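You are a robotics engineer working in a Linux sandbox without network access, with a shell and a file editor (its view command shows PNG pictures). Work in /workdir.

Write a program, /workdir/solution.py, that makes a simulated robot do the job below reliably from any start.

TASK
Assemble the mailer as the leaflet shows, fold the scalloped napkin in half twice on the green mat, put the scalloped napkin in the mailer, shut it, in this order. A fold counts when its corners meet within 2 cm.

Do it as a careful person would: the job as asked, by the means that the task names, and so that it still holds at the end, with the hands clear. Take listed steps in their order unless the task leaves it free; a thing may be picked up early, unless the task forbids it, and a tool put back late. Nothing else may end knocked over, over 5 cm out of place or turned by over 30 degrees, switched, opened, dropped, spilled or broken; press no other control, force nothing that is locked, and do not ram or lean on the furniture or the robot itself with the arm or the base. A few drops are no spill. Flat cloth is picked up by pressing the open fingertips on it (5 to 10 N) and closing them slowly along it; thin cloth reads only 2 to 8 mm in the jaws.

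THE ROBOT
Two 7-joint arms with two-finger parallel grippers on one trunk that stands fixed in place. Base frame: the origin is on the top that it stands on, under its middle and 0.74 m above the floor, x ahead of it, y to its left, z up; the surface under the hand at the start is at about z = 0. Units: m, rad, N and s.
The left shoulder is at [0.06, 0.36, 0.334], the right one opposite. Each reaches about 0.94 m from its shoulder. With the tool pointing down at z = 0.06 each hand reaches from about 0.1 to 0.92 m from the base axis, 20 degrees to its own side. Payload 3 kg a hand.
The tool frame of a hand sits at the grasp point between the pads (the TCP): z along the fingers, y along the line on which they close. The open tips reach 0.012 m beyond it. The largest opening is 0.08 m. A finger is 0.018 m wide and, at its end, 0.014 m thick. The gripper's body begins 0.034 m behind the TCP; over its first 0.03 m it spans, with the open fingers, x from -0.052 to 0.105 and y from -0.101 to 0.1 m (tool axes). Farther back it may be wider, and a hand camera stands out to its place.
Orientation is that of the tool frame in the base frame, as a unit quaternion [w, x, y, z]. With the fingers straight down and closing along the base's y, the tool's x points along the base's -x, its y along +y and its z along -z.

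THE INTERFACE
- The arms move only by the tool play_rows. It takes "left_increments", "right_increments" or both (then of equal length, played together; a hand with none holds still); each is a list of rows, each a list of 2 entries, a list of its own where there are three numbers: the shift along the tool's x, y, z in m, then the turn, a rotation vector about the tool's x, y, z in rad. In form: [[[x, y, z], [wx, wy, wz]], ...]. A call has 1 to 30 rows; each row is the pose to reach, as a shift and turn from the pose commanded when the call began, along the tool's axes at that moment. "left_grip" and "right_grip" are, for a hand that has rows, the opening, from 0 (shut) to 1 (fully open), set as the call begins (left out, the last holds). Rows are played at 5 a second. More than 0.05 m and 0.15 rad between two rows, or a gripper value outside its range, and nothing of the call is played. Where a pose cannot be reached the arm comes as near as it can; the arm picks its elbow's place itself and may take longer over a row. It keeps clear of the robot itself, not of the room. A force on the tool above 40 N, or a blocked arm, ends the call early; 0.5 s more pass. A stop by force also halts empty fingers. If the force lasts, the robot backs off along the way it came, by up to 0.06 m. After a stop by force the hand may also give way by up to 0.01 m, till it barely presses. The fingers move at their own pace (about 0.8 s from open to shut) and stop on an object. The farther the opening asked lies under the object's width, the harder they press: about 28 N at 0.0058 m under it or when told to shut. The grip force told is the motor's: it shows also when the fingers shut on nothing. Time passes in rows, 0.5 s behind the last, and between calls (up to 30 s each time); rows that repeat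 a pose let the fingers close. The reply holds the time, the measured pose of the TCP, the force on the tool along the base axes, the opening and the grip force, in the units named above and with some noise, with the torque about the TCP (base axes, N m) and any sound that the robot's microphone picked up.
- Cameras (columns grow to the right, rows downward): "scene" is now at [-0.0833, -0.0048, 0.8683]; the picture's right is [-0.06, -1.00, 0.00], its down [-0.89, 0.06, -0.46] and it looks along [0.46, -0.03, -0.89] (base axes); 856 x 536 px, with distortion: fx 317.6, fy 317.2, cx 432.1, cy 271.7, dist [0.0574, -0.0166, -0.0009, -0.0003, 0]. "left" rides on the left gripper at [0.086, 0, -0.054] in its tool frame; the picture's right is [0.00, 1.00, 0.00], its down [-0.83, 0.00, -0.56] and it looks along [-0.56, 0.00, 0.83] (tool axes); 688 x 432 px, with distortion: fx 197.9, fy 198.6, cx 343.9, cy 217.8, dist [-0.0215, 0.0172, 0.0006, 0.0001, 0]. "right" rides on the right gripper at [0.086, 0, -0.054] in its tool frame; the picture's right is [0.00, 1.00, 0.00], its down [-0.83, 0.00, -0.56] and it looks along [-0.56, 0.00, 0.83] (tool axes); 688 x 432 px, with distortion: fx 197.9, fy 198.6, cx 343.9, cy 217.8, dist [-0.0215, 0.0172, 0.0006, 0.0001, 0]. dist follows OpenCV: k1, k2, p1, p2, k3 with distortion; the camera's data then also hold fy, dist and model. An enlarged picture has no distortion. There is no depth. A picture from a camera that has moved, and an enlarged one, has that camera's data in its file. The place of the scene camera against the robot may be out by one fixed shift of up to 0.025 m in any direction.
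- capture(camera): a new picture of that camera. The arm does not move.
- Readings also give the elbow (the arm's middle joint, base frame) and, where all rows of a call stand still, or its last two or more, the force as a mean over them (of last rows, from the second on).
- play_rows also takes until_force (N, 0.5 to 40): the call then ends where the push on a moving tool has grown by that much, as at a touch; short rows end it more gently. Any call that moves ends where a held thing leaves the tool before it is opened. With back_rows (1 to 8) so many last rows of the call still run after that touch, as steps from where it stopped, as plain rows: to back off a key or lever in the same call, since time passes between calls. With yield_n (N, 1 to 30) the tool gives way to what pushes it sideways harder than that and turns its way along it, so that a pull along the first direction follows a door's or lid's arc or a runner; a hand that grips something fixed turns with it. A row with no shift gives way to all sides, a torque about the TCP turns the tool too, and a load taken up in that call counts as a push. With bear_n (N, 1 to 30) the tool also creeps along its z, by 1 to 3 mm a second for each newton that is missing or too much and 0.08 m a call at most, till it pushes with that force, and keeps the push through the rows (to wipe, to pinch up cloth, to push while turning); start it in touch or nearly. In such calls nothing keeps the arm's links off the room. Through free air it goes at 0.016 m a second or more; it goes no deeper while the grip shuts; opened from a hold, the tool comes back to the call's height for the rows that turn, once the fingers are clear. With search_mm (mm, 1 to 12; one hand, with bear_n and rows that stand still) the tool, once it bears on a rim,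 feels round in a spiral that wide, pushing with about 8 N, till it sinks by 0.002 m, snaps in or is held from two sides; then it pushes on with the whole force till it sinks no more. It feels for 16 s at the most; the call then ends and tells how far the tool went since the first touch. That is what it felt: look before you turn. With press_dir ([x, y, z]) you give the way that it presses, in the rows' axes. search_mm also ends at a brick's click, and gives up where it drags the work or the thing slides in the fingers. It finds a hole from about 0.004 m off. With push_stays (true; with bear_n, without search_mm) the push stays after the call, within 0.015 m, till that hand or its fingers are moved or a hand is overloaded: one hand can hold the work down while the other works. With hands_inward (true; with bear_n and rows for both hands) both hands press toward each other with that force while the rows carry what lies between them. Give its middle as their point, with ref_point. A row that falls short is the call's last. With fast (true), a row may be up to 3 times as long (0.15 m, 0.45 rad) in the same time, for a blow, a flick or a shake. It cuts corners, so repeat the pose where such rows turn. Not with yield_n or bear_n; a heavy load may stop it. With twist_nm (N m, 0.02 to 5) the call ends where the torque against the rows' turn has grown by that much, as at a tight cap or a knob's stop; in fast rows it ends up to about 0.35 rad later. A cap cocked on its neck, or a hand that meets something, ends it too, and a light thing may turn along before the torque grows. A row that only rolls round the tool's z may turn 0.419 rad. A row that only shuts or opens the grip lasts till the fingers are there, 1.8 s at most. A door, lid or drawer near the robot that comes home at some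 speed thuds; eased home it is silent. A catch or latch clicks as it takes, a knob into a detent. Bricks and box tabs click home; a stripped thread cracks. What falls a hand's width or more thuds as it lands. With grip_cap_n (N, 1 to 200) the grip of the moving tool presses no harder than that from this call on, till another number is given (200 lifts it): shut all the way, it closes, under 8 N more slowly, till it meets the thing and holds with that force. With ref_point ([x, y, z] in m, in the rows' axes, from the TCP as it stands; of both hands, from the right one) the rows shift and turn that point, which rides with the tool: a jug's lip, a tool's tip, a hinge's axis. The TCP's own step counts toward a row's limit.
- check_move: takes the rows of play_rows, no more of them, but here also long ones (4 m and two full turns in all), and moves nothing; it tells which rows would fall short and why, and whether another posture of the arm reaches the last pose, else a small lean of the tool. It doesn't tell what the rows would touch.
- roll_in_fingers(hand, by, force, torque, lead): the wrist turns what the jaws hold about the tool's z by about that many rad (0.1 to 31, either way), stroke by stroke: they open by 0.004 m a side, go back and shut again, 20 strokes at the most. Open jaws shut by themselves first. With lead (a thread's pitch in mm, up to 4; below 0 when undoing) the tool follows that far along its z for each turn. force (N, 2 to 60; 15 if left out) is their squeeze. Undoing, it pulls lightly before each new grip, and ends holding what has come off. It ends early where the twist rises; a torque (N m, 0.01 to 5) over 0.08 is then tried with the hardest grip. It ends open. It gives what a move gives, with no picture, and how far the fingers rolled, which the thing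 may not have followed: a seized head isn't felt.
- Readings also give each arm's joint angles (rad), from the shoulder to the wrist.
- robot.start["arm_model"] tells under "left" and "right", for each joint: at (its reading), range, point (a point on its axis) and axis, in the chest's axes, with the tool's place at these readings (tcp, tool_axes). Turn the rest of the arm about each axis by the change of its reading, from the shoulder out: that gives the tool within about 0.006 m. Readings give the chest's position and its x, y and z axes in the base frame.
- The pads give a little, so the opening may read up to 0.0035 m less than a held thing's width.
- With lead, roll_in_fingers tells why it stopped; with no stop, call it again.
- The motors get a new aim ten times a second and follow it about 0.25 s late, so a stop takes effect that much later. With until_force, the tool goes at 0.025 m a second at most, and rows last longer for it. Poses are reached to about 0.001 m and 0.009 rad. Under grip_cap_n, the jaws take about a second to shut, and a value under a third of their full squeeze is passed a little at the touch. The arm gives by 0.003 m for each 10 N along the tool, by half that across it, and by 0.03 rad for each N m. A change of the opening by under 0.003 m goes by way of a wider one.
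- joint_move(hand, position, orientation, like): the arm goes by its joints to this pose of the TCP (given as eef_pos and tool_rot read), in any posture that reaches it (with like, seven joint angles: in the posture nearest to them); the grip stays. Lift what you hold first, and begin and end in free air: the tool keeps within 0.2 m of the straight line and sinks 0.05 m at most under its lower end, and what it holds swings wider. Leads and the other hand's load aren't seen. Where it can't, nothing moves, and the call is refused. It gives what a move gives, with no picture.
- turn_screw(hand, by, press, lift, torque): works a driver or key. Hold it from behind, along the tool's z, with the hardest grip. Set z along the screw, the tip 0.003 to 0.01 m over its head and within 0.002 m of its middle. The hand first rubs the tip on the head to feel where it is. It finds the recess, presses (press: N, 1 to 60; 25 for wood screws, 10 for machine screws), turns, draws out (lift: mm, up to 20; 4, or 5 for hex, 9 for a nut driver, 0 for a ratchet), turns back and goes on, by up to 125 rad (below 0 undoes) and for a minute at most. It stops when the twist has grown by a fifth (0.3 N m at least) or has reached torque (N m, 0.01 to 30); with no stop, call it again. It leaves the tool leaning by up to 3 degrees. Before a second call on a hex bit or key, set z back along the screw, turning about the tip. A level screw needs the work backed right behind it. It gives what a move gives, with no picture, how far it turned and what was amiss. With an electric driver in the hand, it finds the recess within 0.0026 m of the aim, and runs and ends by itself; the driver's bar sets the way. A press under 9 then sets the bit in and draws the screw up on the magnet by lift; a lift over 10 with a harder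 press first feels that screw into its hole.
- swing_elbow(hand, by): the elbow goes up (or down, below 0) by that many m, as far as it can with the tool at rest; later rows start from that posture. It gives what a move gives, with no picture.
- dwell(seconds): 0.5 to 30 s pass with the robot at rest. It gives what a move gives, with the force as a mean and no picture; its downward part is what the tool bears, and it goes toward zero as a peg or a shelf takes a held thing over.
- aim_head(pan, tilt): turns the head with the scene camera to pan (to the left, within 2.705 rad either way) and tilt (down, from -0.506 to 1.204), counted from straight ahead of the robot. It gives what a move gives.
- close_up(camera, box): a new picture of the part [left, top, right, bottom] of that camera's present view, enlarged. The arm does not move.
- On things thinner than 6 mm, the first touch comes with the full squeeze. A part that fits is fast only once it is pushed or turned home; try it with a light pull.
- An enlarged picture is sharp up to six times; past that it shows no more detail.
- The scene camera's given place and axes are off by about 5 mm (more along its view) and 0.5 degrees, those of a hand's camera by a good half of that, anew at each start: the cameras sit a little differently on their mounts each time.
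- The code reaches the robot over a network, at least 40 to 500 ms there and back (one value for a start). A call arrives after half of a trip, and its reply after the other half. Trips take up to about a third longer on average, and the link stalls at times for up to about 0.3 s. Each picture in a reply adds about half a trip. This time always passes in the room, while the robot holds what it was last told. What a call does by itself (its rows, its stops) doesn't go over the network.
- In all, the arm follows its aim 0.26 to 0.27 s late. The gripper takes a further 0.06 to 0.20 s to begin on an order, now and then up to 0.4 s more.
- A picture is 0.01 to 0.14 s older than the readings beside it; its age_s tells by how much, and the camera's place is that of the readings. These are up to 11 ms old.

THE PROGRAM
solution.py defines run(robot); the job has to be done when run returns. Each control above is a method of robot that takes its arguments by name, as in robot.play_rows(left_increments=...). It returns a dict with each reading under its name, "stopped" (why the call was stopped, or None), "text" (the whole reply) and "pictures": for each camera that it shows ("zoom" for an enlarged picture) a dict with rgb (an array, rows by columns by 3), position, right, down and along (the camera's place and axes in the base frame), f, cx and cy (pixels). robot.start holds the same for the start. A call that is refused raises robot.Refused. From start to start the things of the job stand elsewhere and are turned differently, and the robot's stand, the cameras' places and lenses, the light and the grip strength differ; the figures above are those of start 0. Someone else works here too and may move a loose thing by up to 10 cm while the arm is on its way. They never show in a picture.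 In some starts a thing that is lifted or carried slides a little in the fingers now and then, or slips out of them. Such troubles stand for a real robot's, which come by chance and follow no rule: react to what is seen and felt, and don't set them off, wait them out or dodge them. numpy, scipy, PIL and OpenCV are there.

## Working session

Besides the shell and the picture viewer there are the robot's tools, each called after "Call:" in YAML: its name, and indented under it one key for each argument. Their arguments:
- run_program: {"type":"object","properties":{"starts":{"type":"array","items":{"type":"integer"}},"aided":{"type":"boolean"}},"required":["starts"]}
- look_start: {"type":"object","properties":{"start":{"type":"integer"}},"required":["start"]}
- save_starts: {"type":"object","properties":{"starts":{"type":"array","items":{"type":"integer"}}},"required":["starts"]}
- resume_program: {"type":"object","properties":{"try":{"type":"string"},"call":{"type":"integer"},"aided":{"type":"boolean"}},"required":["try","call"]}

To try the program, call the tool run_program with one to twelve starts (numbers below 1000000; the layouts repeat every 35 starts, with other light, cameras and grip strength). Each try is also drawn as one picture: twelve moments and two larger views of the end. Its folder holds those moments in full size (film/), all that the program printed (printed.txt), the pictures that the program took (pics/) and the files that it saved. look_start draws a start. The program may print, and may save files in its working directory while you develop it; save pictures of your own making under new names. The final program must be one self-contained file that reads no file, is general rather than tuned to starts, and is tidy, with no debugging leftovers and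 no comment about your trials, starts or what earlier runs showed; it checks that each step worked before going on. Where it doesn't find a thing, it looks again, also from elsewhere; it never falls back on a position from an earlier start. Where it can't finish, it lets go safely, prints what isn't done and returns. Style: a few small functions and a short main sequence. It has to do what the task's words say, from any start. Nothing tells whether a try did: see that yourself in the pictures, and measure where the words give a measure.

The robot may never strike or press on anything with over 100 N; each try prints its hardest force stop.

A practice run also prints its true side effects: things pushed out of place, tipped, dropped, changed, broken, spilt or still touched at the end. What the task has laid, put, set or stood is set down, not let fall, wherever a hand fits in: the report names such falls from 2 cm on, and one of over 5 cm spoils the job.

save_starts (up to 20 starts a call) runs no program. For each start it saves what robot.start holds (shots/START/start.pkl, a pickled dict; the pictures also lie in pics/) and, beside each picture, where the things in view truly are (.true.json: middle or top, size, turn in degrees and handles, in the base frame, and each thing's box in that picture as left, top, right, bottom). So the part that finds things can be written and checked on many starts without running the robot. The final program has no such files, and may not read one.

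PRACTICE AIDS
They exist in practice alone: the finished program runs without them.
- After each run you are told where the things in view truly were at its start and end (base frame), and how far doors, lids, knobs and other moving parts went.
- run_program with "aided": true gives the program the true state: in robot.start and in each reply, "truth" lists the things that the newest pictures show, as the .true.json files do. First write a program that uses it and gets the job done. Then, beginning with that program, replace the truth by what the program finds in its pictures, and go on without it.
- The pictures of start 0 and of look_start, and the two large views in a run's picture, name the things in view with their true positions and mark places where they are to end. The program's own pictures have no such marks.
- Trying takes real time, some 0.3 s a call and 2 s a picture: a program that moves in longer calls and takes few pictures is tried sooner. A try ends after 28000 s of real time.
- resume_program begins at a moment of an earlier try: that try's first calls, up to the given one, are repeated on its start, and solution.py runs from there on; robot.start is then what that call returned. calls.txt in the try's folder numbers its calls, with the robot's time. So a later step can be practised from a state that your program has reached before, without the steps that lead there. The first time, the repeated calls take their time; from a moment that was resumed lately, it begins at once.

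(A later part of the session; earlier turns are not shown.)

```bash
cd /workdir; cat > solution.py <<'E'
import numpy as np
def run(robot):
    r=robot.joint_move(hand='left',position=[0.3,0.55,0.35],orientation=[0,0,1,0])
    r=robot.joint_move(hand='right',position=[0.45,-0.55,0.45],orientation=[0,0,1,0]); print(r['text'])
    r=robot.capture(camera='scene')
    x0,y0,x1,y1=205,100,425,240
    r=robot.close_up(camera='scene',box=[x0,y0,x1,y1]); print({k:(v if k!='rgb' else v.shape) for k,v in r['pictures']['zoom'].items()})
    for b in ([205,105,330,185],[300,100,425,180],[215,160,340,240],[300,160,425,240]):
        robot.close_up(camera='scene',box=b)
    robot.close_up(camera='scene',box=[400,160,640,360])
    robot.close_up(camera='scene',box=[260,230,440,370])
    r=robot.joint_move(hand='right',position=[0.50,-0.3,0.35],orientation=[0,0,1,0])
    robot.capture(camera='right')
    # look at the leaflet with the left hand's camera
    r=robot.joint_move(hand='left',position=[0.42,0.17,0.2],orientation=[0,0.0,1,0])
    robot.capture(camera='left')
    r=robot.play_rows(left_increments=[[[0,0,0],[0,-0.05*i,0]] for i in range(1,8)]); print(r['text'], r['pictures'].keys())
    robot.capture(camera='left')
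E
```

```text
(no output)
```

Call:
run_program:
  starts: [13]
  aided: true

```text
start 13: the program ran to its end; ended at 14 s after 16 calls; force stops 0; side effects: none; picture: runs/004_start13/film.png
truly, at the start (base frame, m): mailer middle [0.354, -0.239, 0.002], turned -139.0 degrees; scalloped napkin middle [0.316, 0.129, 0.003], its own corners [[0.187, 0.251, 0.004], [0.193, 0.006, 0.004], [0.44, 0.011, 0.004], [0.434, 0.255, 0.004]], 100% lying open; green mat top [0.32, 0.13, 0.003], turned -90.0 degrees; mailer inside top [0.357, -0.242, 0.003], turned -139.0 degrees; mailer leaflet middle [0.584, 0.174, 0.133], turned -89.0 degrees; mailer left lid wing middle [0.581, -0.338, 0.002], turned to 0.0 degrees (shut 90.0, open 0.0); mailer lid middle [0.499, -0.403, 0.002], turned to 0.0 degrees (shut 90.0, open 0.0); mailer back wall middle [0.427, -0.322, 0.002], turned to -0.0 degrees (shut 90.0, open 0.0); mailer left back ear middle [0.527, -0.232, 0.002], turned to 0.0 degrees (shut 90.0, open 0.0); mailer tuck flap middle [0.569, -0.483, 0.002], turned to 0.0 degrees (shut 90.0, open 0.0); mailer right lid wing middle [0.424, -0.477, 0.002], turned to 0.0 degrees (shut 90.0, open 0.0); mailer left outer wall middle [0.446, -0.158, 0.002], turned to 0.0 degrees (shut 90.0, open 0.0); mailer left wall top middle [0.466, -0.14, 0.002], turned to 0.0 degrees (shut 90.0, open 0.0); mailer right back ear middle [0.326, -0.409, 0.002], turned to 0.0 degrees (shut 90.0, open 0.0); mailer left inner wall middle [0.487, -0.122, 0.002], turned to 0.0 degrees (shut 90.0, open 0.0); mailer right outer wall middle [0.262, -0.32, 0.002], turned to 0.0 degrees (shut 90.0, open 0.0)
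truly, at the end (base frame, m): mailer middle [0.354, -0.239, 0.002], turned -139.0 degrees; scalloped napkin middle [0.316, 0.129, 0.003], its own corners [[0.187, 0.251, 0.004], [0.193, 0.006, 0.004], [0.44, 0.011, 0.004], [0.434, 0.255, 0.004]], 100% lying open; green mat top [0.32, 0.13, 0.003], turned -90.0 degrees; mailer inside top [0.357, -0.242, 0.003], turned -139.0 degrees; mailer leaflet middle [0.584, 0.174, 0.133], turned -89.0 degrees; round seal middle [0.387, 0.425, 0.05], turned -90.0 degrees; seal block middle [0.415, 0.425, 0.025], turned -90.0 degrees; mailer left front ear middle [0.382, -0.068, 0.002], turned to -0.0 degrees (shut 90.0, open 0.0); mailer left back ear middle [0.527, -0.232, 0.002], turned to 0.0 degrees (shut 90.0, open 0.0); mailer back wall middle [0.427, -0.322, 0.002], turned to -0.0 degrees (shut 90.0, open 0.0); mailer left inner wall middle [0.487, -0.122, 0.002], turned to 0.0 degrees (shut 90.0, open 0.0); mailer left lid wing middle [0.581, -0.338, 0.002], turned to 0.0 degrees (shut 90.0, open 0.0); mailer lid middle [0.499, -0.403, 0.002], turned to 0.0 degrees (shut 90.0, open 0.0); mailer left wall top middle [0.466, -0.14, 0.002], turned to 0.0 degrees (shut 90.0, open 0.0); teal hemmed napkin middle [0.244, 0.436, 0.002], its own corners [[0.179, 0.493, 0.001], [0.178, 0.488, 0.002], [0.183, 0.489, 0.003], [0.184, 0.491, 0.003]], 27% lying open; mailer left outer wall middle [0.446, -0.158, 0.002], turned to 0.0 degrees (shut 90.0, open 0.0)
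truly, parts that move: mailer left lid wing turns from 90 (shut) to 0 (open) degrees: 0 at the start, 0 to 0 on the way, 0 at the end; mailer lid turns from 90 (shut) to 0 (open) degrees: 0 at the start, 0 to 0 on the way, 0 at the end; mailer back wall turns from 90 (shut) to 0 (open) degrees: -0 at the start, -0 to -0 on the way, -0 at the end; mailer left back ear turns from 90 (shut) to 0 (open) degrees: 0 at the start, 0 to 0 on the way, 0 at the end; mailer tuck flap turns from 90 (shut) to 0 (open) degrees: 0 at the start, 0 to 0 on the way, 0 at the end; mailer right lid wing turns from 90 (shut) to 0 (open) degrees: 0 at the start, 0 to 0 on the way, 0 at the end; mailer left outer wall turns from 90 (shut) to 0 (open) degrees: 0 at the start, 0 to 0 on the way, 0 at the end; mailer left wall top turns from 90 (shut) to 0 (open) degrees: 0 at the start, 0 to 0 on the way, 0 at the end
clock: 4.3
left_eef_pos: [0.2999, 0.5498, 0.3498]
left_tool_rot: [0.0, -0.001, 1.0, 0.001]
left_ft_force: [0.5, 0.5, 0.3]
left_torque: [-0.01, -0.03, -0.03]
left_gripper_width: 0.08
left_gripper_force: 0.1
left_joint angles: [-0.529, -0.813, -0.122, 2.73, -0.096, 1.222, -0.578]
left_elbow: [-0.0951, 0.2805, 0.6113]
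right_eef_pos: [0.4501, -0.5499, 0.4504]
right_tool_rot: [0.001, 0.0, 1.0, 0.0]
right_ft_force: [0.2, 0.4, 0.3]
right_torque: [0.01, -0.02, 0.01]
right_gripper_width: 0.0799
right_gripper_force: 0.0
right_joint angles: [-0.51, -0.401, 0.047, 2.183, 0.019, 1.358, -0.471]
right_elbow: [0.0208, -0.3336, 0.6583]
chest position: [-0.0, -0.0001, 0.334]
chest axes: [[1.0, -0.0001, 0.0], [0.0001, 1.0, 0.0], [0.0, 0.0, 1.0]]
head pan, tilt: [-0.087, 1.082]
{'position': array([-0.0825, -0.0068,  0.8691]), 'right': array([-0.0879, -0.9961,  0.    ]), 'down': array([-0.8791,  0.0776, -0.4702]), 'along': array([ 0.4684, -0.0413, -0.8825]), 'f': 1549.3, 'cx': 872.7, 'cy': 656.8, 'age_s': 0.023, 'rgb': (537, 856, 3)}
clock: 13.2
left_eef_pos: [0.4199, 0.17, 0.2003]
left_tool_rot: [0.175, 0.0, 0.985, -0.001]
left_ft_force: [0.2, -0.4, 0.4]
left_torque: [-0.04, 0.02, -0.03]
left_gripper_width: 0.08
left_gripper_force: 0.1
left_joint angles: [-0.173, -0.356, 0.796, 2.876, 0.215, 0.232, 0.428]
left_elbow: [0.0174, 0.2925, 0.6509]
right_eef_pos: [0.4997, -0.2999, 0.35]
right_tool_rot: [-0.001, -0.001, 1.0, -0.001]
right_ft_force: [-0.1, 0.3, 0.6]
right_torque: [-0.03, 0.02, -0.01]
right_gripper_width: 0.0799
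right_gripper_force: 0.0
right_joint angles: [-0.393, -0.37, 0.489, 2.368, 0.188, 1.114, -0.019]
right_elbow: [0.0333, -0.3046, 0.6559]
left joints allow a turn about the tool's z of: [4.712, -2.269]
chest position: [-0.0, -0.0001, 0.334]
chest axes: [[1.0, 0.0, 0.0], [0.0, 1.0, 0.0], [0.0, 0.0, 1.0]]
head pan, tilt: [-0.087, 1.08] dict_keys([])
```

```bash
cd /workdir/runs/004_start13/pics; ls; python3 -c "
from PIL import Image
W=Image.new('RGB',(1712,1100))
for i,n in enumerate(['005','006','007','008']):
    W.paste(Image.open(n+'_zoom.png'),((i%2)*856,(i//2)*550))
W.save('/tmp/a.png')"
```

```text
000_left.json
000_left.png
000_right.json
000_right.png
000_scene.json
000_scene.png
003_scene.json
003_scene.png
004_zoom.json
004_zoom.png
005_zoom.json
005_zoom.png
006_zoom.json
006_zoom.png
007_zoom.json
007_zoom.png
008_zoom.json
008_zoom.png
009_zoom.json
009_zoom.png
010_zoom.json
010_zoom.png
012_right.json
012_right.png
015_left.json
015_left.png
017_left.json
017_left.png
```

View /tmp/a.png

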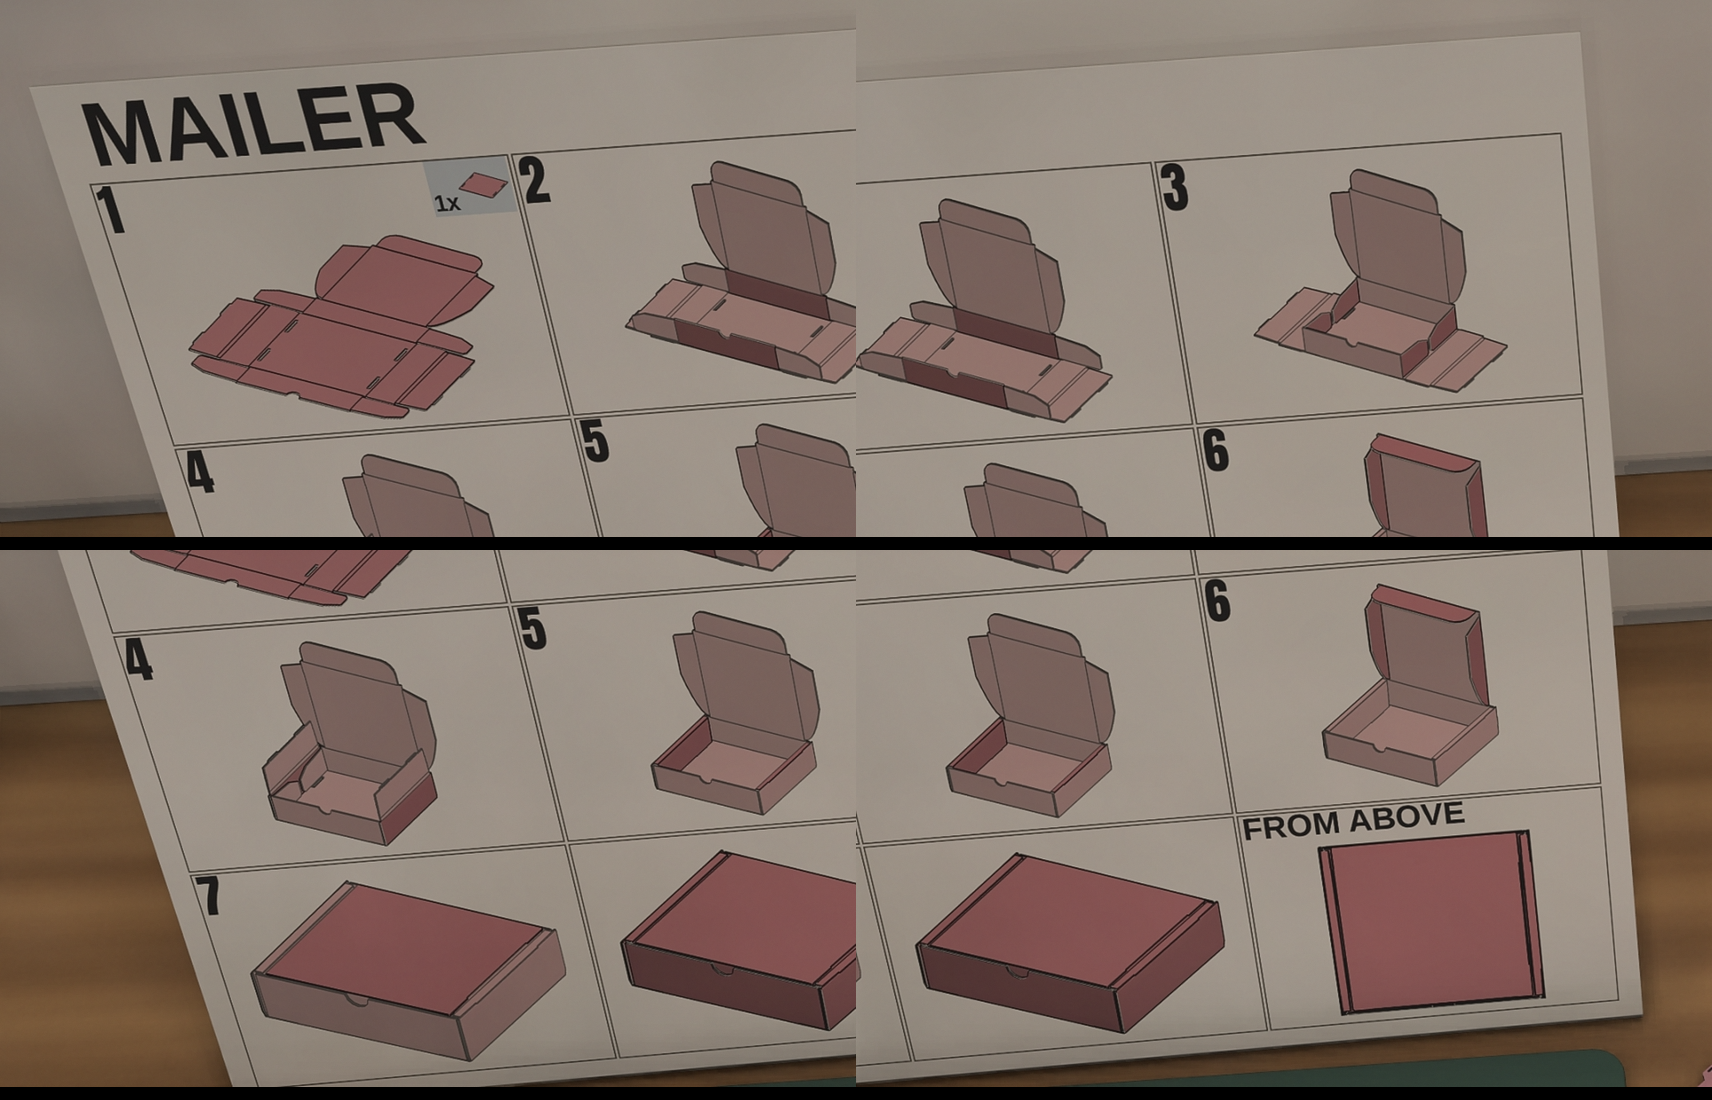

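View /workdir/runs/004_start13/pics/009_zoom.png

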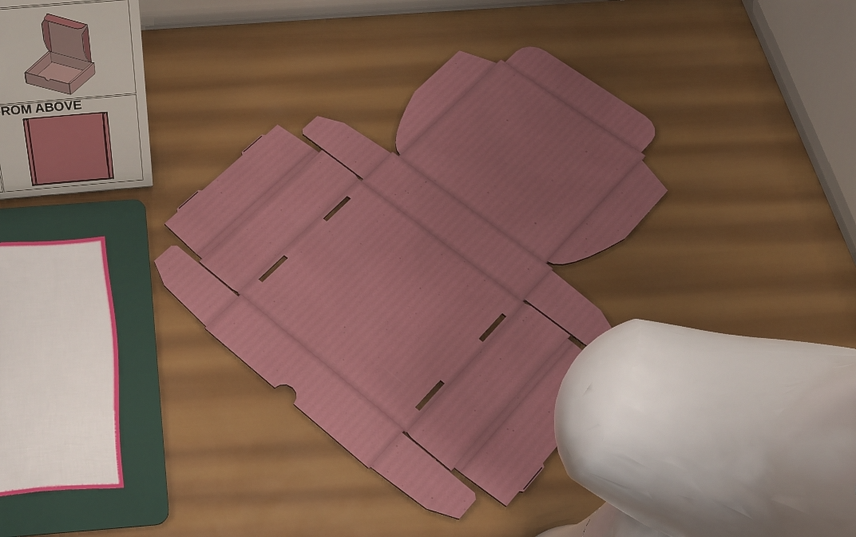

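View /workdir/runs/004_start13/pics/010_zoom.png

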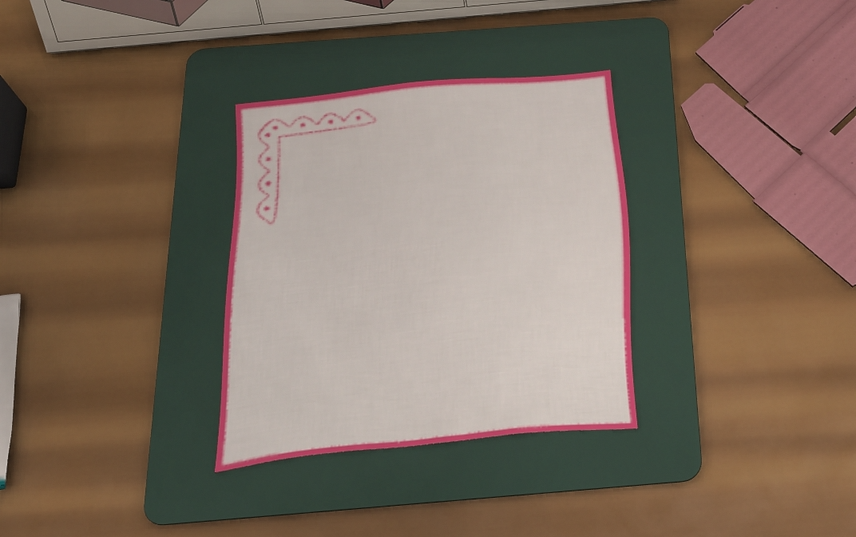

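```bash
mkdir -p /workdir/dev; cd /workdir
cat > dev/lib.py <<'E'
import numpy as np, cv2
from scipy.spatial.transform import Rotation as Ro
np.set_printoptions(precision=4,suppress=True,linewidth=200)
rad=np.radians; deg=np.degrees
def V(*a): return np.array(a,float)
def Rz(a): return Ro.from_rotvec([0,0,a]).as_matrix()
def Rv(ax,a): return Ro.from_rotvec(np.array(ax,float)/np.linalg.norm(ax)*a).as_matrix()
DOWN=np.diag([-1.,1,-1])
def down(yaw): return Rz(yaw)@DOWN
def q2R(q): return Ro.from_quat([q[1],q[2],q[3],q[0]]).as_matrix()
def R2q(R):
    q=Ro.from_matrix(R).as_quat(); return [float(q[3]),float(q[0]),float(q[1]),float(q[2])]
SHORT={'front wall':'F','back wall':'B','left front ear':'lfe','right front ear':'rfe','left back ear':'lbe','right back ear':'rbe','left outer wall':'lo','left wall top':'lt','left inner wall':'li','right outer wall':'ro','right wall top':'rt','right inner wall':'ri','lid':'lid','left lid wing':'lw','right lid wing':'rw','tuck flap':'tk'}
class Bot:
    def __init__(s,robot):
        s.r=robot; s.last=robot.start; s.cmd={}; s.T={}; s.n=0
        s.note(robot.start)
        for h in('left','right'): s.sync(h)
    def note(s,r):
        if 'left_eef_pos' in r: s.last=r
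        if r.get('truth'):
            s.seen=set()
            for t in r['truth']: s.T[t['name']]=t; s.seen.add(t['name'])
        return r
    def call(s,name,**k):
        s.n+=1
        return s.note(getattr(s.r,name)(**k))
    def pose(s,h): return np.array(s.last[h+'_eef_pos']),q2R(s.last[h+'_tool_rot'])
    def force(s,h): return np.array(s.last[h+'_ft_force'])
    def sync(s,h): s.cmd[h]=s.pose(h)
    def jmove(s,h,p,R,**k):
        r=s.call('joint_move',hand=h,position=list(map(float,p)),orientation=R2q(R),**k)
        if r['stopped']: print('STOP',r['stopped'])
        s.sync(h); return r
    def move(s,step=0.04,turn=0.13,hold=0,grip=None,**kw):
        "left=[(p,R),..], right=[...]"
        paths={h:kw.pop(h) for h in('left','right') if h in kw}
        paths={h:[s.cmd[h]]+[(np.array(p,float),s.cmd[h][1] if R is None else R) for p,R in (w if isinstance(w,list) else [w])] for h,w in paths.items()}
        rows={h:[] for h in paths}
        for i in range(len(next(iter(paths.values())))-1):
            n=1
            for w in paths.values():
                n=max(n,np.linalg.norm(w[i+1][0]-w[i][0])/step,Ro.from_matrix(w[i][1].T@w[i+1][1]).magnitude()/turn)
            n=int(np.ceil(n-1e-9))
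            for h,w in paths.items():
                rv=Ro.from_matrix(w[i][1].T@w[i+1][1]).as_rotvec()
                for t in np.arange(1,n+1)/n: rows[h].append((w[i][0]+t*(w[i+1][0]-w[i][0]),w[i][1]@Ro.from_rotvec(rv*t).as_matrix()))
        for h in rows: rows[h]+=[rows[h][-1]]*hold
        N=len(next(iter(rows.values())))
        for a in range(0,N,30):
            k=dict(kw)
            for h in rows:
                p0,R0=s.cmd[h]
                k[h+'_increments']=[[(R0.T@(p-p0)).tolist(),Ro.from_matrix(R0.T@R).as_rotvec().tolist()] for p,R in rows[h][a:a+30]]
                if grip is not None and a==0:
                    g=grip[h] if isinstance(grip,dict) else grip
                    k[h+'_grip']=float(np.clip(g/0.08,0,1))
            r=s.call('play_rows',**k)
            odd=r['stopped'] or 'bear_n' in kw or 'yield_n' in kw
            for h in rows:
                if odd: s.sync(h)
                else: s.cmd[h]=rows[h][a:a+30][-1]
            extra=[l for l in r['text'].split('\n') if not l.startswith(('clock','left','right','chest','head'))]
            if extra: print('   #%d'%s.n,' | '.join(extra)[:260])
            if r['stopped']: break
        return r
    def go(s,h,p,R=None,**k): return s.move(**{h:(p,R)},**k)
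    def grip(s,h,w,hold=3,**k): return s.move(**{h:s.cmd[h]},grip=w,hold=hold,**k)
    def cap(s,c='scene'): return s.call('capture',camera=c)['pictures'][c]
    def zoom(s,p,size=0.4,c='scene',cam=None):
        cam=cam or s.r.start['pictures'][c]
        u=project(cam,p)[0]; w=size/2*cam['f']/((np.array(p)-cam['position'])@cam['along'])
        H,W=cam['rgb'].shape[:2]
        b=[max(0,u[0]-w),max(0,u[1]-w*.7),min(W,u[0]+w),min(H,u[1]+w*.7)]
        return s.call('close_up',camera=c,box=[int(x) for x in b])['pictures']['zoom']
    def frame(s):
        m=s.T['mailer']; c=np.array(m['centre'],float); c[2]=0
        return c,Rz(rad(m['yaw']))
    def show(s,tag='',hands=('left','right')):
        m=s.T.get('mailer',{})
        a=' '.join('%s%s=%.0f'%('' if 'mailer '+k in s.seen else '~',v,s.T['mailer '+k]['now']) for k,v in SHORT.items() if 'mailer '+k in s.T and abs(s.T['mailer '+k]['now'])>=.5)
        print('#%d %.1fs'%(s.n,s.last['clock']),tag,'|M',m.get('centre'),m.get('yaw'),m.get('tilt'),a,'|',' '.join('%s p%s F%s w%.4f'%(h[0],s.pose(h)[0],s.force(h),s.last[h+'_gripper_width']) for h in hands))
def project(cam,P):
    P=np.atleast_2d(P)-np.array(cam['position']); z=P@np.array(cam['along'])
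    x=P@np.array(cam['right'])/z; y=P@np.array(cam['down'])/z
    if 'dist' in cam:
        k1,k2,p1,p2,k3=cam['dist']; r=x*x+y*y; g=1+r*(k1+r*(k2+r*k3))
        x,y=x*g+2*p1*x*y+p2*(r+2*x*x),y*g+p1*(r+2*y*y)+2*p2*x*y
    return np.c_[cam['cx']+cam['f']*x,cam['cy']+cam.get('fy',cam['f'])*y]
def loadpic(path):
    import json
    c=json.load(open(path[:-4]+'.json')); c={k:(np.array(v) if isinstance(v,list) else v) for k,v in c.items()}
    c['rgb']=cv2.imread(path)[:,:,::-1].copy(); return c
def ortho(cam,o,ex,ey,xr,yr,res):
    xs=np.arange(xr[0],xr[1],res); ys=np.arange(yr[1],yr[0],-res); X,Y=np.meshgrid(xs,ys)
    P=np.array(o)+X.reshape(-1,1)*ex+Y.reshape(-1,1)*ey
    u=project(cam,P).astype(np.float32).reshape(*X.shape,2)
    return cv2.remap(cam['rgb'],u[...,0],u[...,1],cv2.INTER_CUBIC)
E
cat > dev/mk.sh <<'E'
#!/bin/bash
# usage: mk.sh file...  -> solution.py = lib + files
cd /workdir; cat dev/lib.py "$@" > solution.py
E
chmod +x dev/mk.sh
cat > dev/e1.py <<'E'
def run(robot):
    b=Bot(robot)
    # pictures of the hand from several sides, and of the blank
    b.jmove('left',[0.3,0.55,0.35],down(0))
    c,M=b.frame()
    b.jmove('right',[0.45,-0.45,0.5],down(0))
    b.cap()
    b.zoom(c+M@V(0,0.1,0),0.8)
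    b.zoom(c+M@V(0,0.0,0),0.5)
    b.zoom(c+M@V(0,0.24,0),0.35)
    cam=robot.start['pictures']['scene']
    al=np.array(cam['along']); ri=np.array(cam['right']); dn=np.array(cam['down'])
    p=np.array(cam['position'])+al*0.62
    # tool z along picture's down, closing line along picture's right
    for R in (np.c_[np.cross(ri,-dn),ri,-dn],np.c_[ri,np.cross(-dn,ri),-dn],np.c_[-ri,np.cross(-dn,-ri),-dn]):
        try:
            b.jmove('right',p,R)
            b.zoom(p+dn*0.06,0.36); b.zoom(p,0.16)
            print(b.n,b.pose('right'))
        except robot.Refused as e: print(e)
    b.jmove('right',[0.4,-0.3,0.3],down(0))
    b.grip('right',0.0)
    b.cap('right')
    b.call('close_up',camera='right',box=[270,240,420,340])
    for w in (0,0.04,0.08):
        b.grip('right',w)
        b.go('right',[0.6,-0.5,0.05],down(0))
        b.go('right',[0.6,-0.5,-0.01],until_force=3) if 0 else None
        break
E
dev/mk.sh dev/e1.py; sed -i '/for w in (0,0.04,0.08)/,$d' solution.py
```

```text
(no output)
```

Call:
run_program:
  starts: [12]
  aided: true

```text
start 12: the program ran to its end; ended at 14 s after 13 calls; force stops 0; side effects: none; picture: runs/005_start12/film.png
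truly, at the start (base frame, m): mailer middle [0.408, -0.252, 0.002], turned 174.0 degrees; scalloped napkin middle [0.366, 0.179, 0.003], its own corners [[0.237, 0.301, 0.004], [0.243, 0.056, 0.004], [0.49, 0.061, 0.004], [0.484, 0.305, 0.004]], 100% lying open; green mat top [0.37, 0.18, 0.003], turned -90.0 degrees; mailer inside top [0.408, -0.256, 0.003], turned 174.0 degrees; mailer leaflet middle [0.639, 0.206, 0.133], turned -88.0 degrees; mailer left outer wall middle [0.53, -0.265, 0.002], turned to 0.0 degrees (shut 90.0, open 0.0); mailer back wall middle [0.396, -0.362, 0.002], turned to -0.0 degrees (shut 90.0, open 0.0); mailer left wall top middle [0.557, -0.269, 0.002], turned to 0.0 degrees (shut 90.0, open 0.0); mailer front wall middle [0.421, -0.142, 0.002], turned to 0.0 degrees (shut 90.0, open 0.0); mailer left back ear middle [0.529, -0.375, 0.002], turned to 0.0 degrees (shut 90.0, open 0.0); mailer left inner wall middle [0.584, -0.271, 0.002], turned to 0.0 degrees (shut 90.0, open 0.0); mailer left front ear middle [0.553, -0.158, 0.002], turned to -0.0 degrees (shut 90.0, open 0.0); mailer right outer wall middle [0.287, -0.238, 0.002], turned to 0.0 degrees (shut 90.0, open 0.0); mailer right wall top middle [0.259, -0.235, 0.002], turned to 0.0 degrees (shut 90.0, open 0.0); mailer right back ear middle [0.263, -0.346, 0.002], turned to 0.0 degrees (shut 90.0, open 0.0); mailer right front ear middle [0.287, -0.128, 0.002], turned to -0.0 degrees (shut 90.0, open 0.0)
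truly, at the end (base frame, m): mailer middle [0.408, -0.252, 0.002], turned 174.0 degrees; scalloped napkin middle [0.366, 0.179, 0.003], its own corners [[0.237, 0.301, 0.004], [0.243, 0.056, 0.004], [0.49, 0.061, 0.004], [0.484, 0.305, 0.004]], 100% lying open; green mat top [0.37, 0.18, 0.003], turned -90.0 degrees; mailer inside top [0.408, -0.256, 0.003], turned 174.0 degrees; mailer back wall middle [0.396, -0.362, 0.002], turned to -0.0 degrees (shut 90.0, open 0.0); mailer right outer wall middle [0.287, -0.238, 0.002], turned to 0.0 degrees (shut 90.0, open 0.0); mailer left outer wall middle [0.53, -0.265, 0.002], turned to 0.0 degrees (shut 90.0, open 0.0); mailer right back ear middle [0.263, -0.346, 0.002], turned to 0.0 degrees (shut 90.0, open 0.0); mailer left back ear middle [0.529, -0.375, 0.002], turned to 0.0 degrees (shut 90.0, open 0.0); mailer right wall top middle [0.259, -0.235, 0.002], turned to 0.0 degrees (shut 90.0, open 0.0); round seal middle [0.437, 0.475, 0.05], turned -90.0 degrees; mailer front wall middle [0.421, -0.142, 0.002], turned to 0.0 degrees (shut 90.0, open 0.0); mailer left wall top middle [0.557, -0.269, 0.002], turned to 0.0 degrees (shut 90.0, open 0.0); mailer lid middle [0.384, -0.47, 0.002], turned to 0.0 degrees (shut 90.0, open 0.0); mailer right inner wall middle [0.233, -0.232, 0.002], turned to 0.0 degrees (shut 90.0, open 0.0); mailer left inner wall middle [0.584, -0.271, 0.002], turned to 0.0 degrees (shut 90.0, open 0.0)
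truly, parts that move: mailer left outer wall turns from 90 (shut) to 0 (open) degrees: 0 at the start, 0 to 0 on the way, 0 at the end; mailer back wall turns from 90 (shut) to 0 (open) degrees: -0 at the start, -0 to -0 on the way, -0 at the end; mailer left wall top turns from 90 (shut) to 0 (open) degrees: 0 at the start, 0 to 0 on the way, 0 at the end; mailer front wall turns from 90 (shut) to 0 (open) degrees: 0 at the start, 0 to 0 on the way, 0 at the end; mailer left back ear turns from 90 (shut) to 0 (open) degrees: 0 at the start, 0 to 0 on the way, 0 at the end; mailer left inner wall turns from 90 (shut) to 0 (open) degrees: 0 at the start, 0 to 0 on the way, 0 at the end; mailer left front ear turns from 90 (shut) to 0 (open) degrees: -0 at the start, -0 to -0 on the way, -0 at the end; mailer right outer wall turns from 90 (shut) to 0 (open) degrees: 0 at the start, 0 to 0 on the way, 0 at the end
it found no way there; nothing moved
it found no way there; nothing moved
it found no way there; nothing moved
```

```bash
cd /workdir; ls runs/005_start12/pics; cat > /tmp/o.py <<'E'
import sys; sys.path.insert(0,'dev')
from lib import *
M=Rz(rad(173.6)); c=V(0.408,-0.252,0.003)
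cam=loadpic('runs/005_start12/pics/004_zoom.png')
im=ortho(cam,c,M[:,0],M[:,1],(-.24,.24),(-.17,.39),0.0005)
im=np.clip(im*1.4,0,255).astype(np.uint8)
cv2.imwrite('/tmp/a.png',im[:,:,::-1])
E
python3 /tmp/o.py
```

```text
000_left.json
000_left.png
000_right.json
000_right.png
000_scene.json
000_scene.png
003_scene.json
003_scene.png
004_zoom.json
004_zoom.png
005_zoom.json
005_zoom.png
006_zoom.json
006_zoom.png
013_right.json
013_right.png
014_zoom.json
014_zoom.png
```

View /tmp/a.png

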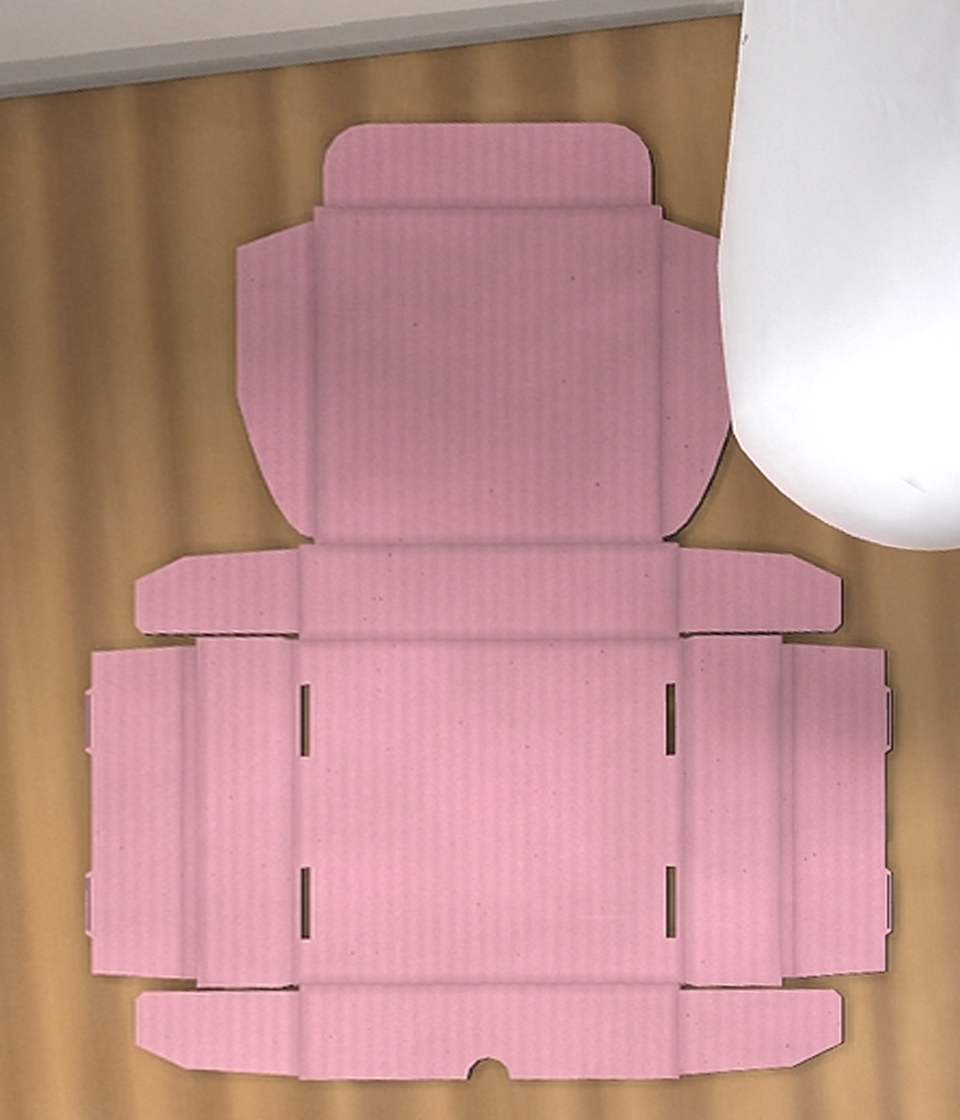

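```bash
cd /workdir
cat > dev/e2.py <<'E'
def run(robot):
    b=Bot(robot)
    c,M=b.frame(); M=Rz(rad(173.6)); W=lambda x,y,z:c+M@V(x,y,z)
    yaw=rad(173.6-180)
    Rr=down(yaw); 
    b.move(right=(W(0,0.19,0.1),Rr),left=(W(0.0,-0.16,0.30),down(yaw-np.pi/2)),grip=0)
    b.go('right',W(0,0.11,0.03))
    b.go('right',W(0,0.11,0.0),until_force=8,step=0.005); b.show('hold')
    b.go('left',W(0.04,-0.155,0.03))
    b.go('left',W(0.04,-0.155,0.0),until_force=2,step=0.003); b.show('table')
    z=b.pose('left')[0][2]+0.0005
    b.go('left',W(0.04,-0.155,z),hold=2); b.show('up')
    b.go('left',W(0.04,-0.13,z),until_force=3,step=0.002); b.show('edge')
    p=M.T@(b.pose('left')[0]-c); print(p)
    L=0.047
    for a in range(5,125,10):
        t=rad(a)
        q=p+V(0,L*(1-np.cos(t))+0.0005,L*np.sin(min(t,rad(50))))
        b.go('left',W(*q),step=0.003,hold=2); b.show('arc %d'%a,['left'])
        if a in (25,65): b.zoom(W(0,-0.1,0.03),0.4)
    b.go('left',W(0.04,-0.17,0.06),step=0.01); b.show('off',['left'])
    for i in range(4):
        b.call('dwell',seconds=2**(i+1)); b.show('wait',[])
    b.cap()
E
dev/mk.sh dev/e2.py
```

```text
(no output)
```

Call:
run_program:
  starts: [12]
  aided: true

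```text
start 12: the program ran to its end; ended at 78 s after 27 calls; force stops 1, the hardest at 40 N; side effects: post box back is still touched; picture: runs/006_start12/film.png
truly, at the start (base frame, m): mailer middle [0.408, -0.252, 0.002], turned 174.0 degrees; scalloped napkin middle [0.366, 0.179, 0.003], its own corners [[0.237, 0.301, 0.004], [0.243, 0.056, 0.004], [0.49, 0.061, 0.004], [0.484, 0.305, 0.004]], 100% lying open; green mat top [0.37, 0.18, 0.003], turned -90.0 degrees; mailer inside top [0.408, -0.256, 0.003], turned 174.0 degrees; mailer leaflet middle [0.639, 0.206, 0.133], turned -88.0 degrees; mailer left outer wall middle [0.53, -0.265, 0.002], turned to 0.0 degrees (shut 90.0, open 0.0); mailer back wall middle [0.396, -0.362, 0.002], turned to -0.0 degrees (shut 90.0, open 0.0); mailer left wall top middle [0.557, -0.269, 0.002], turned to 0.0 degrees (shut 90.0, open 0.0); mailer front wall middle [0.421, -0.142, 0.002], turned to 0.0 degrees (shut 90.0, open 0.0); mailer left back ear middle [0.529, -0.375, 0.002], turned to 0.0 degrees (shut 90.0, open 0.0); mailer left inner wall middle [0.584, -0.271, 0.002], turned to 0.0 degrees (shut 90.0, open 0.0); mailer left front ear middle [0.553, -0.158, 0.002], turned to -0.0 degrees (shut 90.0, open 0.0); mailer right outer wall middle [0.287, -0.238, 0.002], turned to 0.0 degrees (shut 90.0, open 0.0); mailer right wall top middle [0.259, -0.235, 0.002], turned to 0.0 degrees (shut 90.0, open 0.0); mailer right back ear middle [0.263, -0.346, 0.002], turned to 0.0 degrees (shut 90.0, open 0.0); mailer right front ear middle [0.287, -0.128, 0.002], turned to -0.0 degrees (shut 90.0, open 0.0)
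truly, at the end (base frame, m): mailer middle [0.408, -0.253, 0.002], turned 174.0 degrees; scalloped napkin middle [0.366, 0.179, 0.003], its own corners [[0.237, 0.301, 0.004], [0.243, 0.056, 0.004], [0.49, 0.061, 0.004], [0.484, 0.305, 0.004]], 100% lying open; green mat top [0.37, 0.18, 0.003], turned -90.0 degrees; mailer inside top [0.407, -0.257, 0.003], turned 174.0 degrees; mailer back wall middle [0.396, -0.363, 0.002], turned to 0.0 degrees (shut 90.0, open 0.0); mailer front wall middle [0.419, -0.144, 0.002], turned to -0.0 degrees (shut 90.0, open 0.0); mailer lid middle [0.384, -0.472, 0.002], turned to 0.0 degrees (shut 90.0, open 0.0); mailer right front ear middle [0.286, -0.13, 0.002], turned to 0.0 degrees (shut 90.0, open 0.0); mailer left back ear middle [0.529, -0.376, 0.002], turned to 0.0 degrees (shut 90.0, open 0.0); mailer right back ear middle [0.263, -0.348, 0.002], turned to 0.1 degrees (shut 90.0, open 0.0); mailer left lid wing middle [0.488, -0.488, 0.002], turned to 0.1 degrees (shut 90.0, open 0.0); mailer right lid wing middle [0.28, -0.466, 0.002], turned to 0.1 degrees (shut 90.0, open 0.0); mailer left outer wall middle [0.529, -0.266, 0.002], turned to 0.0 degrees (shut 90.0, open 0.0); mailer right outer wall middle [0.286, -0.24, 0.002], turned to 0.0 degrees (shut 90.0, open 0.0); mailer left wall top middle [0.557, -0.269, 0.002], turned to -0.0 degrees (shut 90.0, open 0.0); mailer right wall top middle [0.259, -0.237, 0.002], turned to -0.0 degrees (shut 90.0, open 0.0)
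truly, parts that move: mailer left outer wall turns from 90 (shut) to 0 (open) degrees: 0 at the start, 0 to 0 on the way, 0 at the end; mailer back wall turns from 90 (shut) to 0 (open) degrees: -0 at the start, -0 to -0 on the way, 0 at the end; mailer left wall top turns from 90 (shut) to 0 (open) degrees: 0 at the start, 0 to 0 on the way, -0 at the end; mailer front wall turns from 90 (shut) to 0 (open) degrees: 0 at the start, 0 to 0 on the way, -0 at the end; mailer left back ear turns from 90 (shut) to 0 (open) degrees: 0 at the start, 0 to 0 on the way, 0 at the end; mailer left inner wall turns from 90 (shut) to 0 (open) degrees: 0 at the start, 0 to 0 on the way, -0 at the end; mailer left front ear turns from 90 (shut) to 0 (open) degrees: -0 at the start, -0 to -0 on the way, -0 at the end; mailer right outer wall turns from 90 (shut) to 0 (open) degrees: 0 at the start, 0 to 0 on the way, 0 at the end
force on the tool changed by as much as was asked; the commanded pose now lies on the row's line, as far along as the tool got
#7 16.1s edge |M [0.408, -0.253, 0.002] 174.0 0  | l p[ 0.3831 -0.105   0.013 ] F[-0.1 -0.2  0. ] w0.0001 r p[ 0.3963 -0.3615  0.0156] F[0.4 0.1 0.4] w0.0002
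[ 0.0411 -0.1433  0.013 ]
   #8 stops so far: 1, the hardest at 40 N
#8 17.9s arc 5 |M [0.408, -0.253, 0.002] 174.0 0  | l p[ 0.3831 -0.1061  0.0168] F[-0.4 -0.3  0.2] w0.0001
   #9 stops so far: 1, the hardest at 40 N
#9 19.8s arc 15 |M [0.408, -0.253, 0.002] 174.0 0  | l p[ 0.3834 -0.1071  0.0249] F[0.3 0.5 0.1] w0.0001
   #10 stops so far: 1, the hardest at 40 N
#10 21.7s arc 25 |M [0.408, -0.253, 0.002] 174.0 0  | l p[ 0.3826 -0.1107  0.0324] F[ 0.3 -1.4 -0.3] w0.0001
   #12 stops so far: 1, the hardest at 40 N
#12 24.2s arc 35 |M [0.408, -0.253, 0.002] 174.0 0  | l p[ 0.3832 -0.1144  0.0405] F[-0.3  0.2 -0.9] w0.0001
   #13 stops so far: 1, the hardest at 40 N
#13 26.2s arc 45 |M [0.408, -0.253, 0.002] 174.0 0  | l p[ 0.3816 -0.119   0.0461] F[ 0.4 -0.3  0.1] w0.0001
   #14 stops so far: 1, the hardest at 40 N
#14 28.2s arc 55 |M [0.408, -0.253, 0.002] 174.0 0  | l p[ 0.3809 -0.1252  0.0486] F[0.3 0.  0.3] w0.0001
   #15 stops so far: 1, the hardest at 40 N
#15 30.1s arc 65 |M [0.408, -0.253, 0.002] 174.0 0  | l p[ 0.3805 -0.1327  0.049 ] F[ 0.  -0.6  0.3] w0.0001
   #17 stops so far: 1, the hardest at 40 N
#17 32.8s arc 75 |M [0.408, -0.253, 0.002] 174.0 0  | l p[ 0.3797 -0.1405  0.0489] F[ 0.8 -0.5 -0.3] w0.0001
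   #18 stops so far: 1, the hardest at 40 N
#18 34.8s arc 85 |M [0.408, -0.253, 0.002] 174.0 0  | l p[ 0.3793 -0.1481  0.0485] F[ 0.1  0.6 -0.2] w0.0001
   #19 stops so far: 1, the hardest at 40 N
#19 36.7s arc 95 |M [0.408, -0.253, 0.002] 174.0 0  | l p[ 0.3776 -0.1558  0.0489] F[-0.5 -0.1 -0.7] w0.0001
   #20 stops so far: 1, the hardest at 40 N
#20 38.6s arc 105 |M [0.408, -0.253, 0.002] 174.0 0  | l p[ 0.3762 -0.1648  0.0484] F[ 0.6 -0.1 -0.3] w0.0001
   #21 stops so far: 1, the hardest at 40 N
#21 40.7s arc 115 |M [0.408, -0.253, 0.002] 174.0 0  | l p[ 0.375  -0.172   0.0489] F[-0.8  0.4  0.1] w0.0001
   #22 stops so far: 1, the hardest at 40 N
#22 43.6s off |M [0.408, -0.253, 0.002] 174.0 0  | l p[ 0.3872 -0.0791  0.0599] F[ 1.2  0.2 -0.2] w0.0001
#23 46.6s wait |M [0.408, -0.253, 0.002] 174.0 0  | 
#24 51.6s wait |M [0.408, -0.253, 0.002] 174.0 0  | 
#25 60.6s wait |M [0.408, -0.253, 0.002] 174.0 0  | 
#26 77.6s wait |M [0.408, -0.253, 0.002] 174.0 0  |
```

```bash
cd /workdir; head -12 runs/006_start12/printed.txt | cut -c1-420; cat runs/006_start12/calls.txt | head -12
```

```text
   #3 stops so far: 1, the hardest at 40 N | stopped in row 5 (right hand): the force on the tool passed its limit at 40 N (the readings are from after the stop); the commanded pose is now the measured one
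#3 7.0s hold |M [0.408, -0.251, 0.002] 174.0 0  | l p[ 0.4278 -0.0929  0.2993] F[-0.6 -0.5  0.2] w0.0001 r p[ 0.3962 -0.3616  0.016 ] F[0.3 0.4 1.3] w0.0002
   #4 stops so far: 1, the hardest at 40 N
   #5 stops so far: 1, the hardest at 40 N | stopped in row 8 (left hand): the force on the tool changed by as much as was asked; the commanded pose now lies on the row's line, as far along as the tool got
#5 12.0s table |M [0.408, -0.251, 0.002] 174.0 0  | l p[ 0.3886 -0.0926  0.0124] F[-0.3  0.1  0.9] w0.0001 r p[ 0.3962 -0.3615  0.0156] F[-0.5  0.2  1.1] w0.0002
   #6 stops so far: 1, the hardest at 40 N
#6 13.6s up |M [0.408, -0.251, 0.002] 174.0 0  | l p[ 0.3849 -0.0939  0.0132] F[ 0.7  0.  -0.4] w0.0001 r p[ 0.3963 -0.3615  0.0156] F[-0.2  0.1  0.3] w0.0002
   #7 stops so far: 1, the hardest at 40 N | stopped in row 8 (left hand): the force on the tool changed by as much as was asked; the commanded pose now lies on the row's line, as far along as the tool got
#7 16.1s edge |M [0.408, -0.253, 0.002] 174.0 0  | l p[ 0.3831 -0.105   0.013 ] F[-0.1 -0.2  0. ] w0.0001 r p[ 0.3963 -0.3615  0.0156] F[0.4 0.1 0.4] w0.0002
[ 0.0411 -0.1433  0.013 ]
   #8 stops so far: 1, the hardest at 40 N
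#8 17.9s arc 5 |M [0.408, -0.253, 0.002] 174.0 0  | l p[ 0.3831 -0.1061  0.0168] F[-0.4 -0.3  0.2] w0.0001
1 3.4 s play_rows
2 5.2 s play_rows
3 7.0 s play_rows
4 9.4 s play_rows
5 12.0 s play_rows
6 13.6 s play_rows
7 16.1 s play_rows
8 17.9 s play_rows
9 19.8 s play_rows
10 21.7 s play_rows
11 22.1 s close_up
12 24.2 s play_rows
```

View /workdir/runs/006_start12/pics/011_zoom.png

```text
The path /workdir/runs/006_start12/pics/011_zoom.png does not exist. Please provide a valid path.
```

```bash
cd /workdir; ls runs/006_start12/pics; python3 - <<'E'
import re
s=open('dev/lib.py').read()
s=s.replace("if not l.startswith(('clock','left','right','chest','head'))]","if not l.startswith(('clock','left','right','chest','head','stops so far'))]")
s=s.replace("' | '.join(extra)[:260]","' | '.join(extra).replace('the force on the tool changed by as much as was asked; the commanded pose now lies on the row\\'s line, as far along as the tool got','touch')[:200]")
s=s.replace("    def cap(s","""    def press(s,h,p,R=None,f=8,over=0.02):
        "closed tips down onto p (the surface), keeping a push of f"
        p=np.array(p,float)
        s.go(h,p+V(0,0,0.0125+over),R)
        s.go(h,p+V(0,0,0.0125+0.003),R,step=0.01,hold=1)
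        s.go(h,p+V(0,0,0.0125-0.0003*f),step=0.002,hold=2)
    def cap(s""")
open('dev/lib.py','w').write(s)
E
cat > dev/e2.py <<'E'
def run(robot):
    b=Bot(robot)
    c,M=b.frame(); M=Rz(rad(173.6)); W=lambda x,y,z:c+M@V(x,y,z)
    yaw=rad(173.6-180)
    Rr=down(yaw); 
    b.move(right=(W(0,0.19,0.1),Rr),left=(W(0.0,-0.16,0.30),down(yaw-np.pi/2)),grip=0)
    b.press('right',W(0,0.11,0.003),f=12); b.show('hold')
    b.go('left',W(0.04,-0.15,0.03))
    z=0.0128
    b.go('left',W(0.04,-0.15,z),hold=2,step=0.005); b.show('up')
    b.go('left',W(0.04,-0.13,z),until_force=2,step=0.001); b.show('edge')
    p=M.T@(b.pose('left')[0]-c); print(p)
    L=0.047
    for a in [0,3,6,10]+list(range(15,135,10)):
        t=rad(a)
        q=p+V(0,L*(1-np.cos(t))+0.001,L*np.sin(min(t,rad(50))))
        b.go('left',W(*q),step=0.003,hold=3); b.show('arc %d'%a,['left'])
        if a in (25,65): b.zoom(W(0,-0.1,0.03),0.4)
    b.go('left',W(0.04,-0.17,0.06),step=0.01); b.show('off',['left'])
    for i in range(3):
        b.call('dwell',seconds=2**(i+1)); b.show('wait',[])
    b.cap()
E
dev/mk.sh dev/e2.py
```

```text
000_left.json
000_left.png
000_right.json
000_right.png
000_scene.json
000_scene.png
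014_zoom.json
014_zoom.png
021_zoom.json
021_zoom.png
037_scene.json
037_scene.png
```

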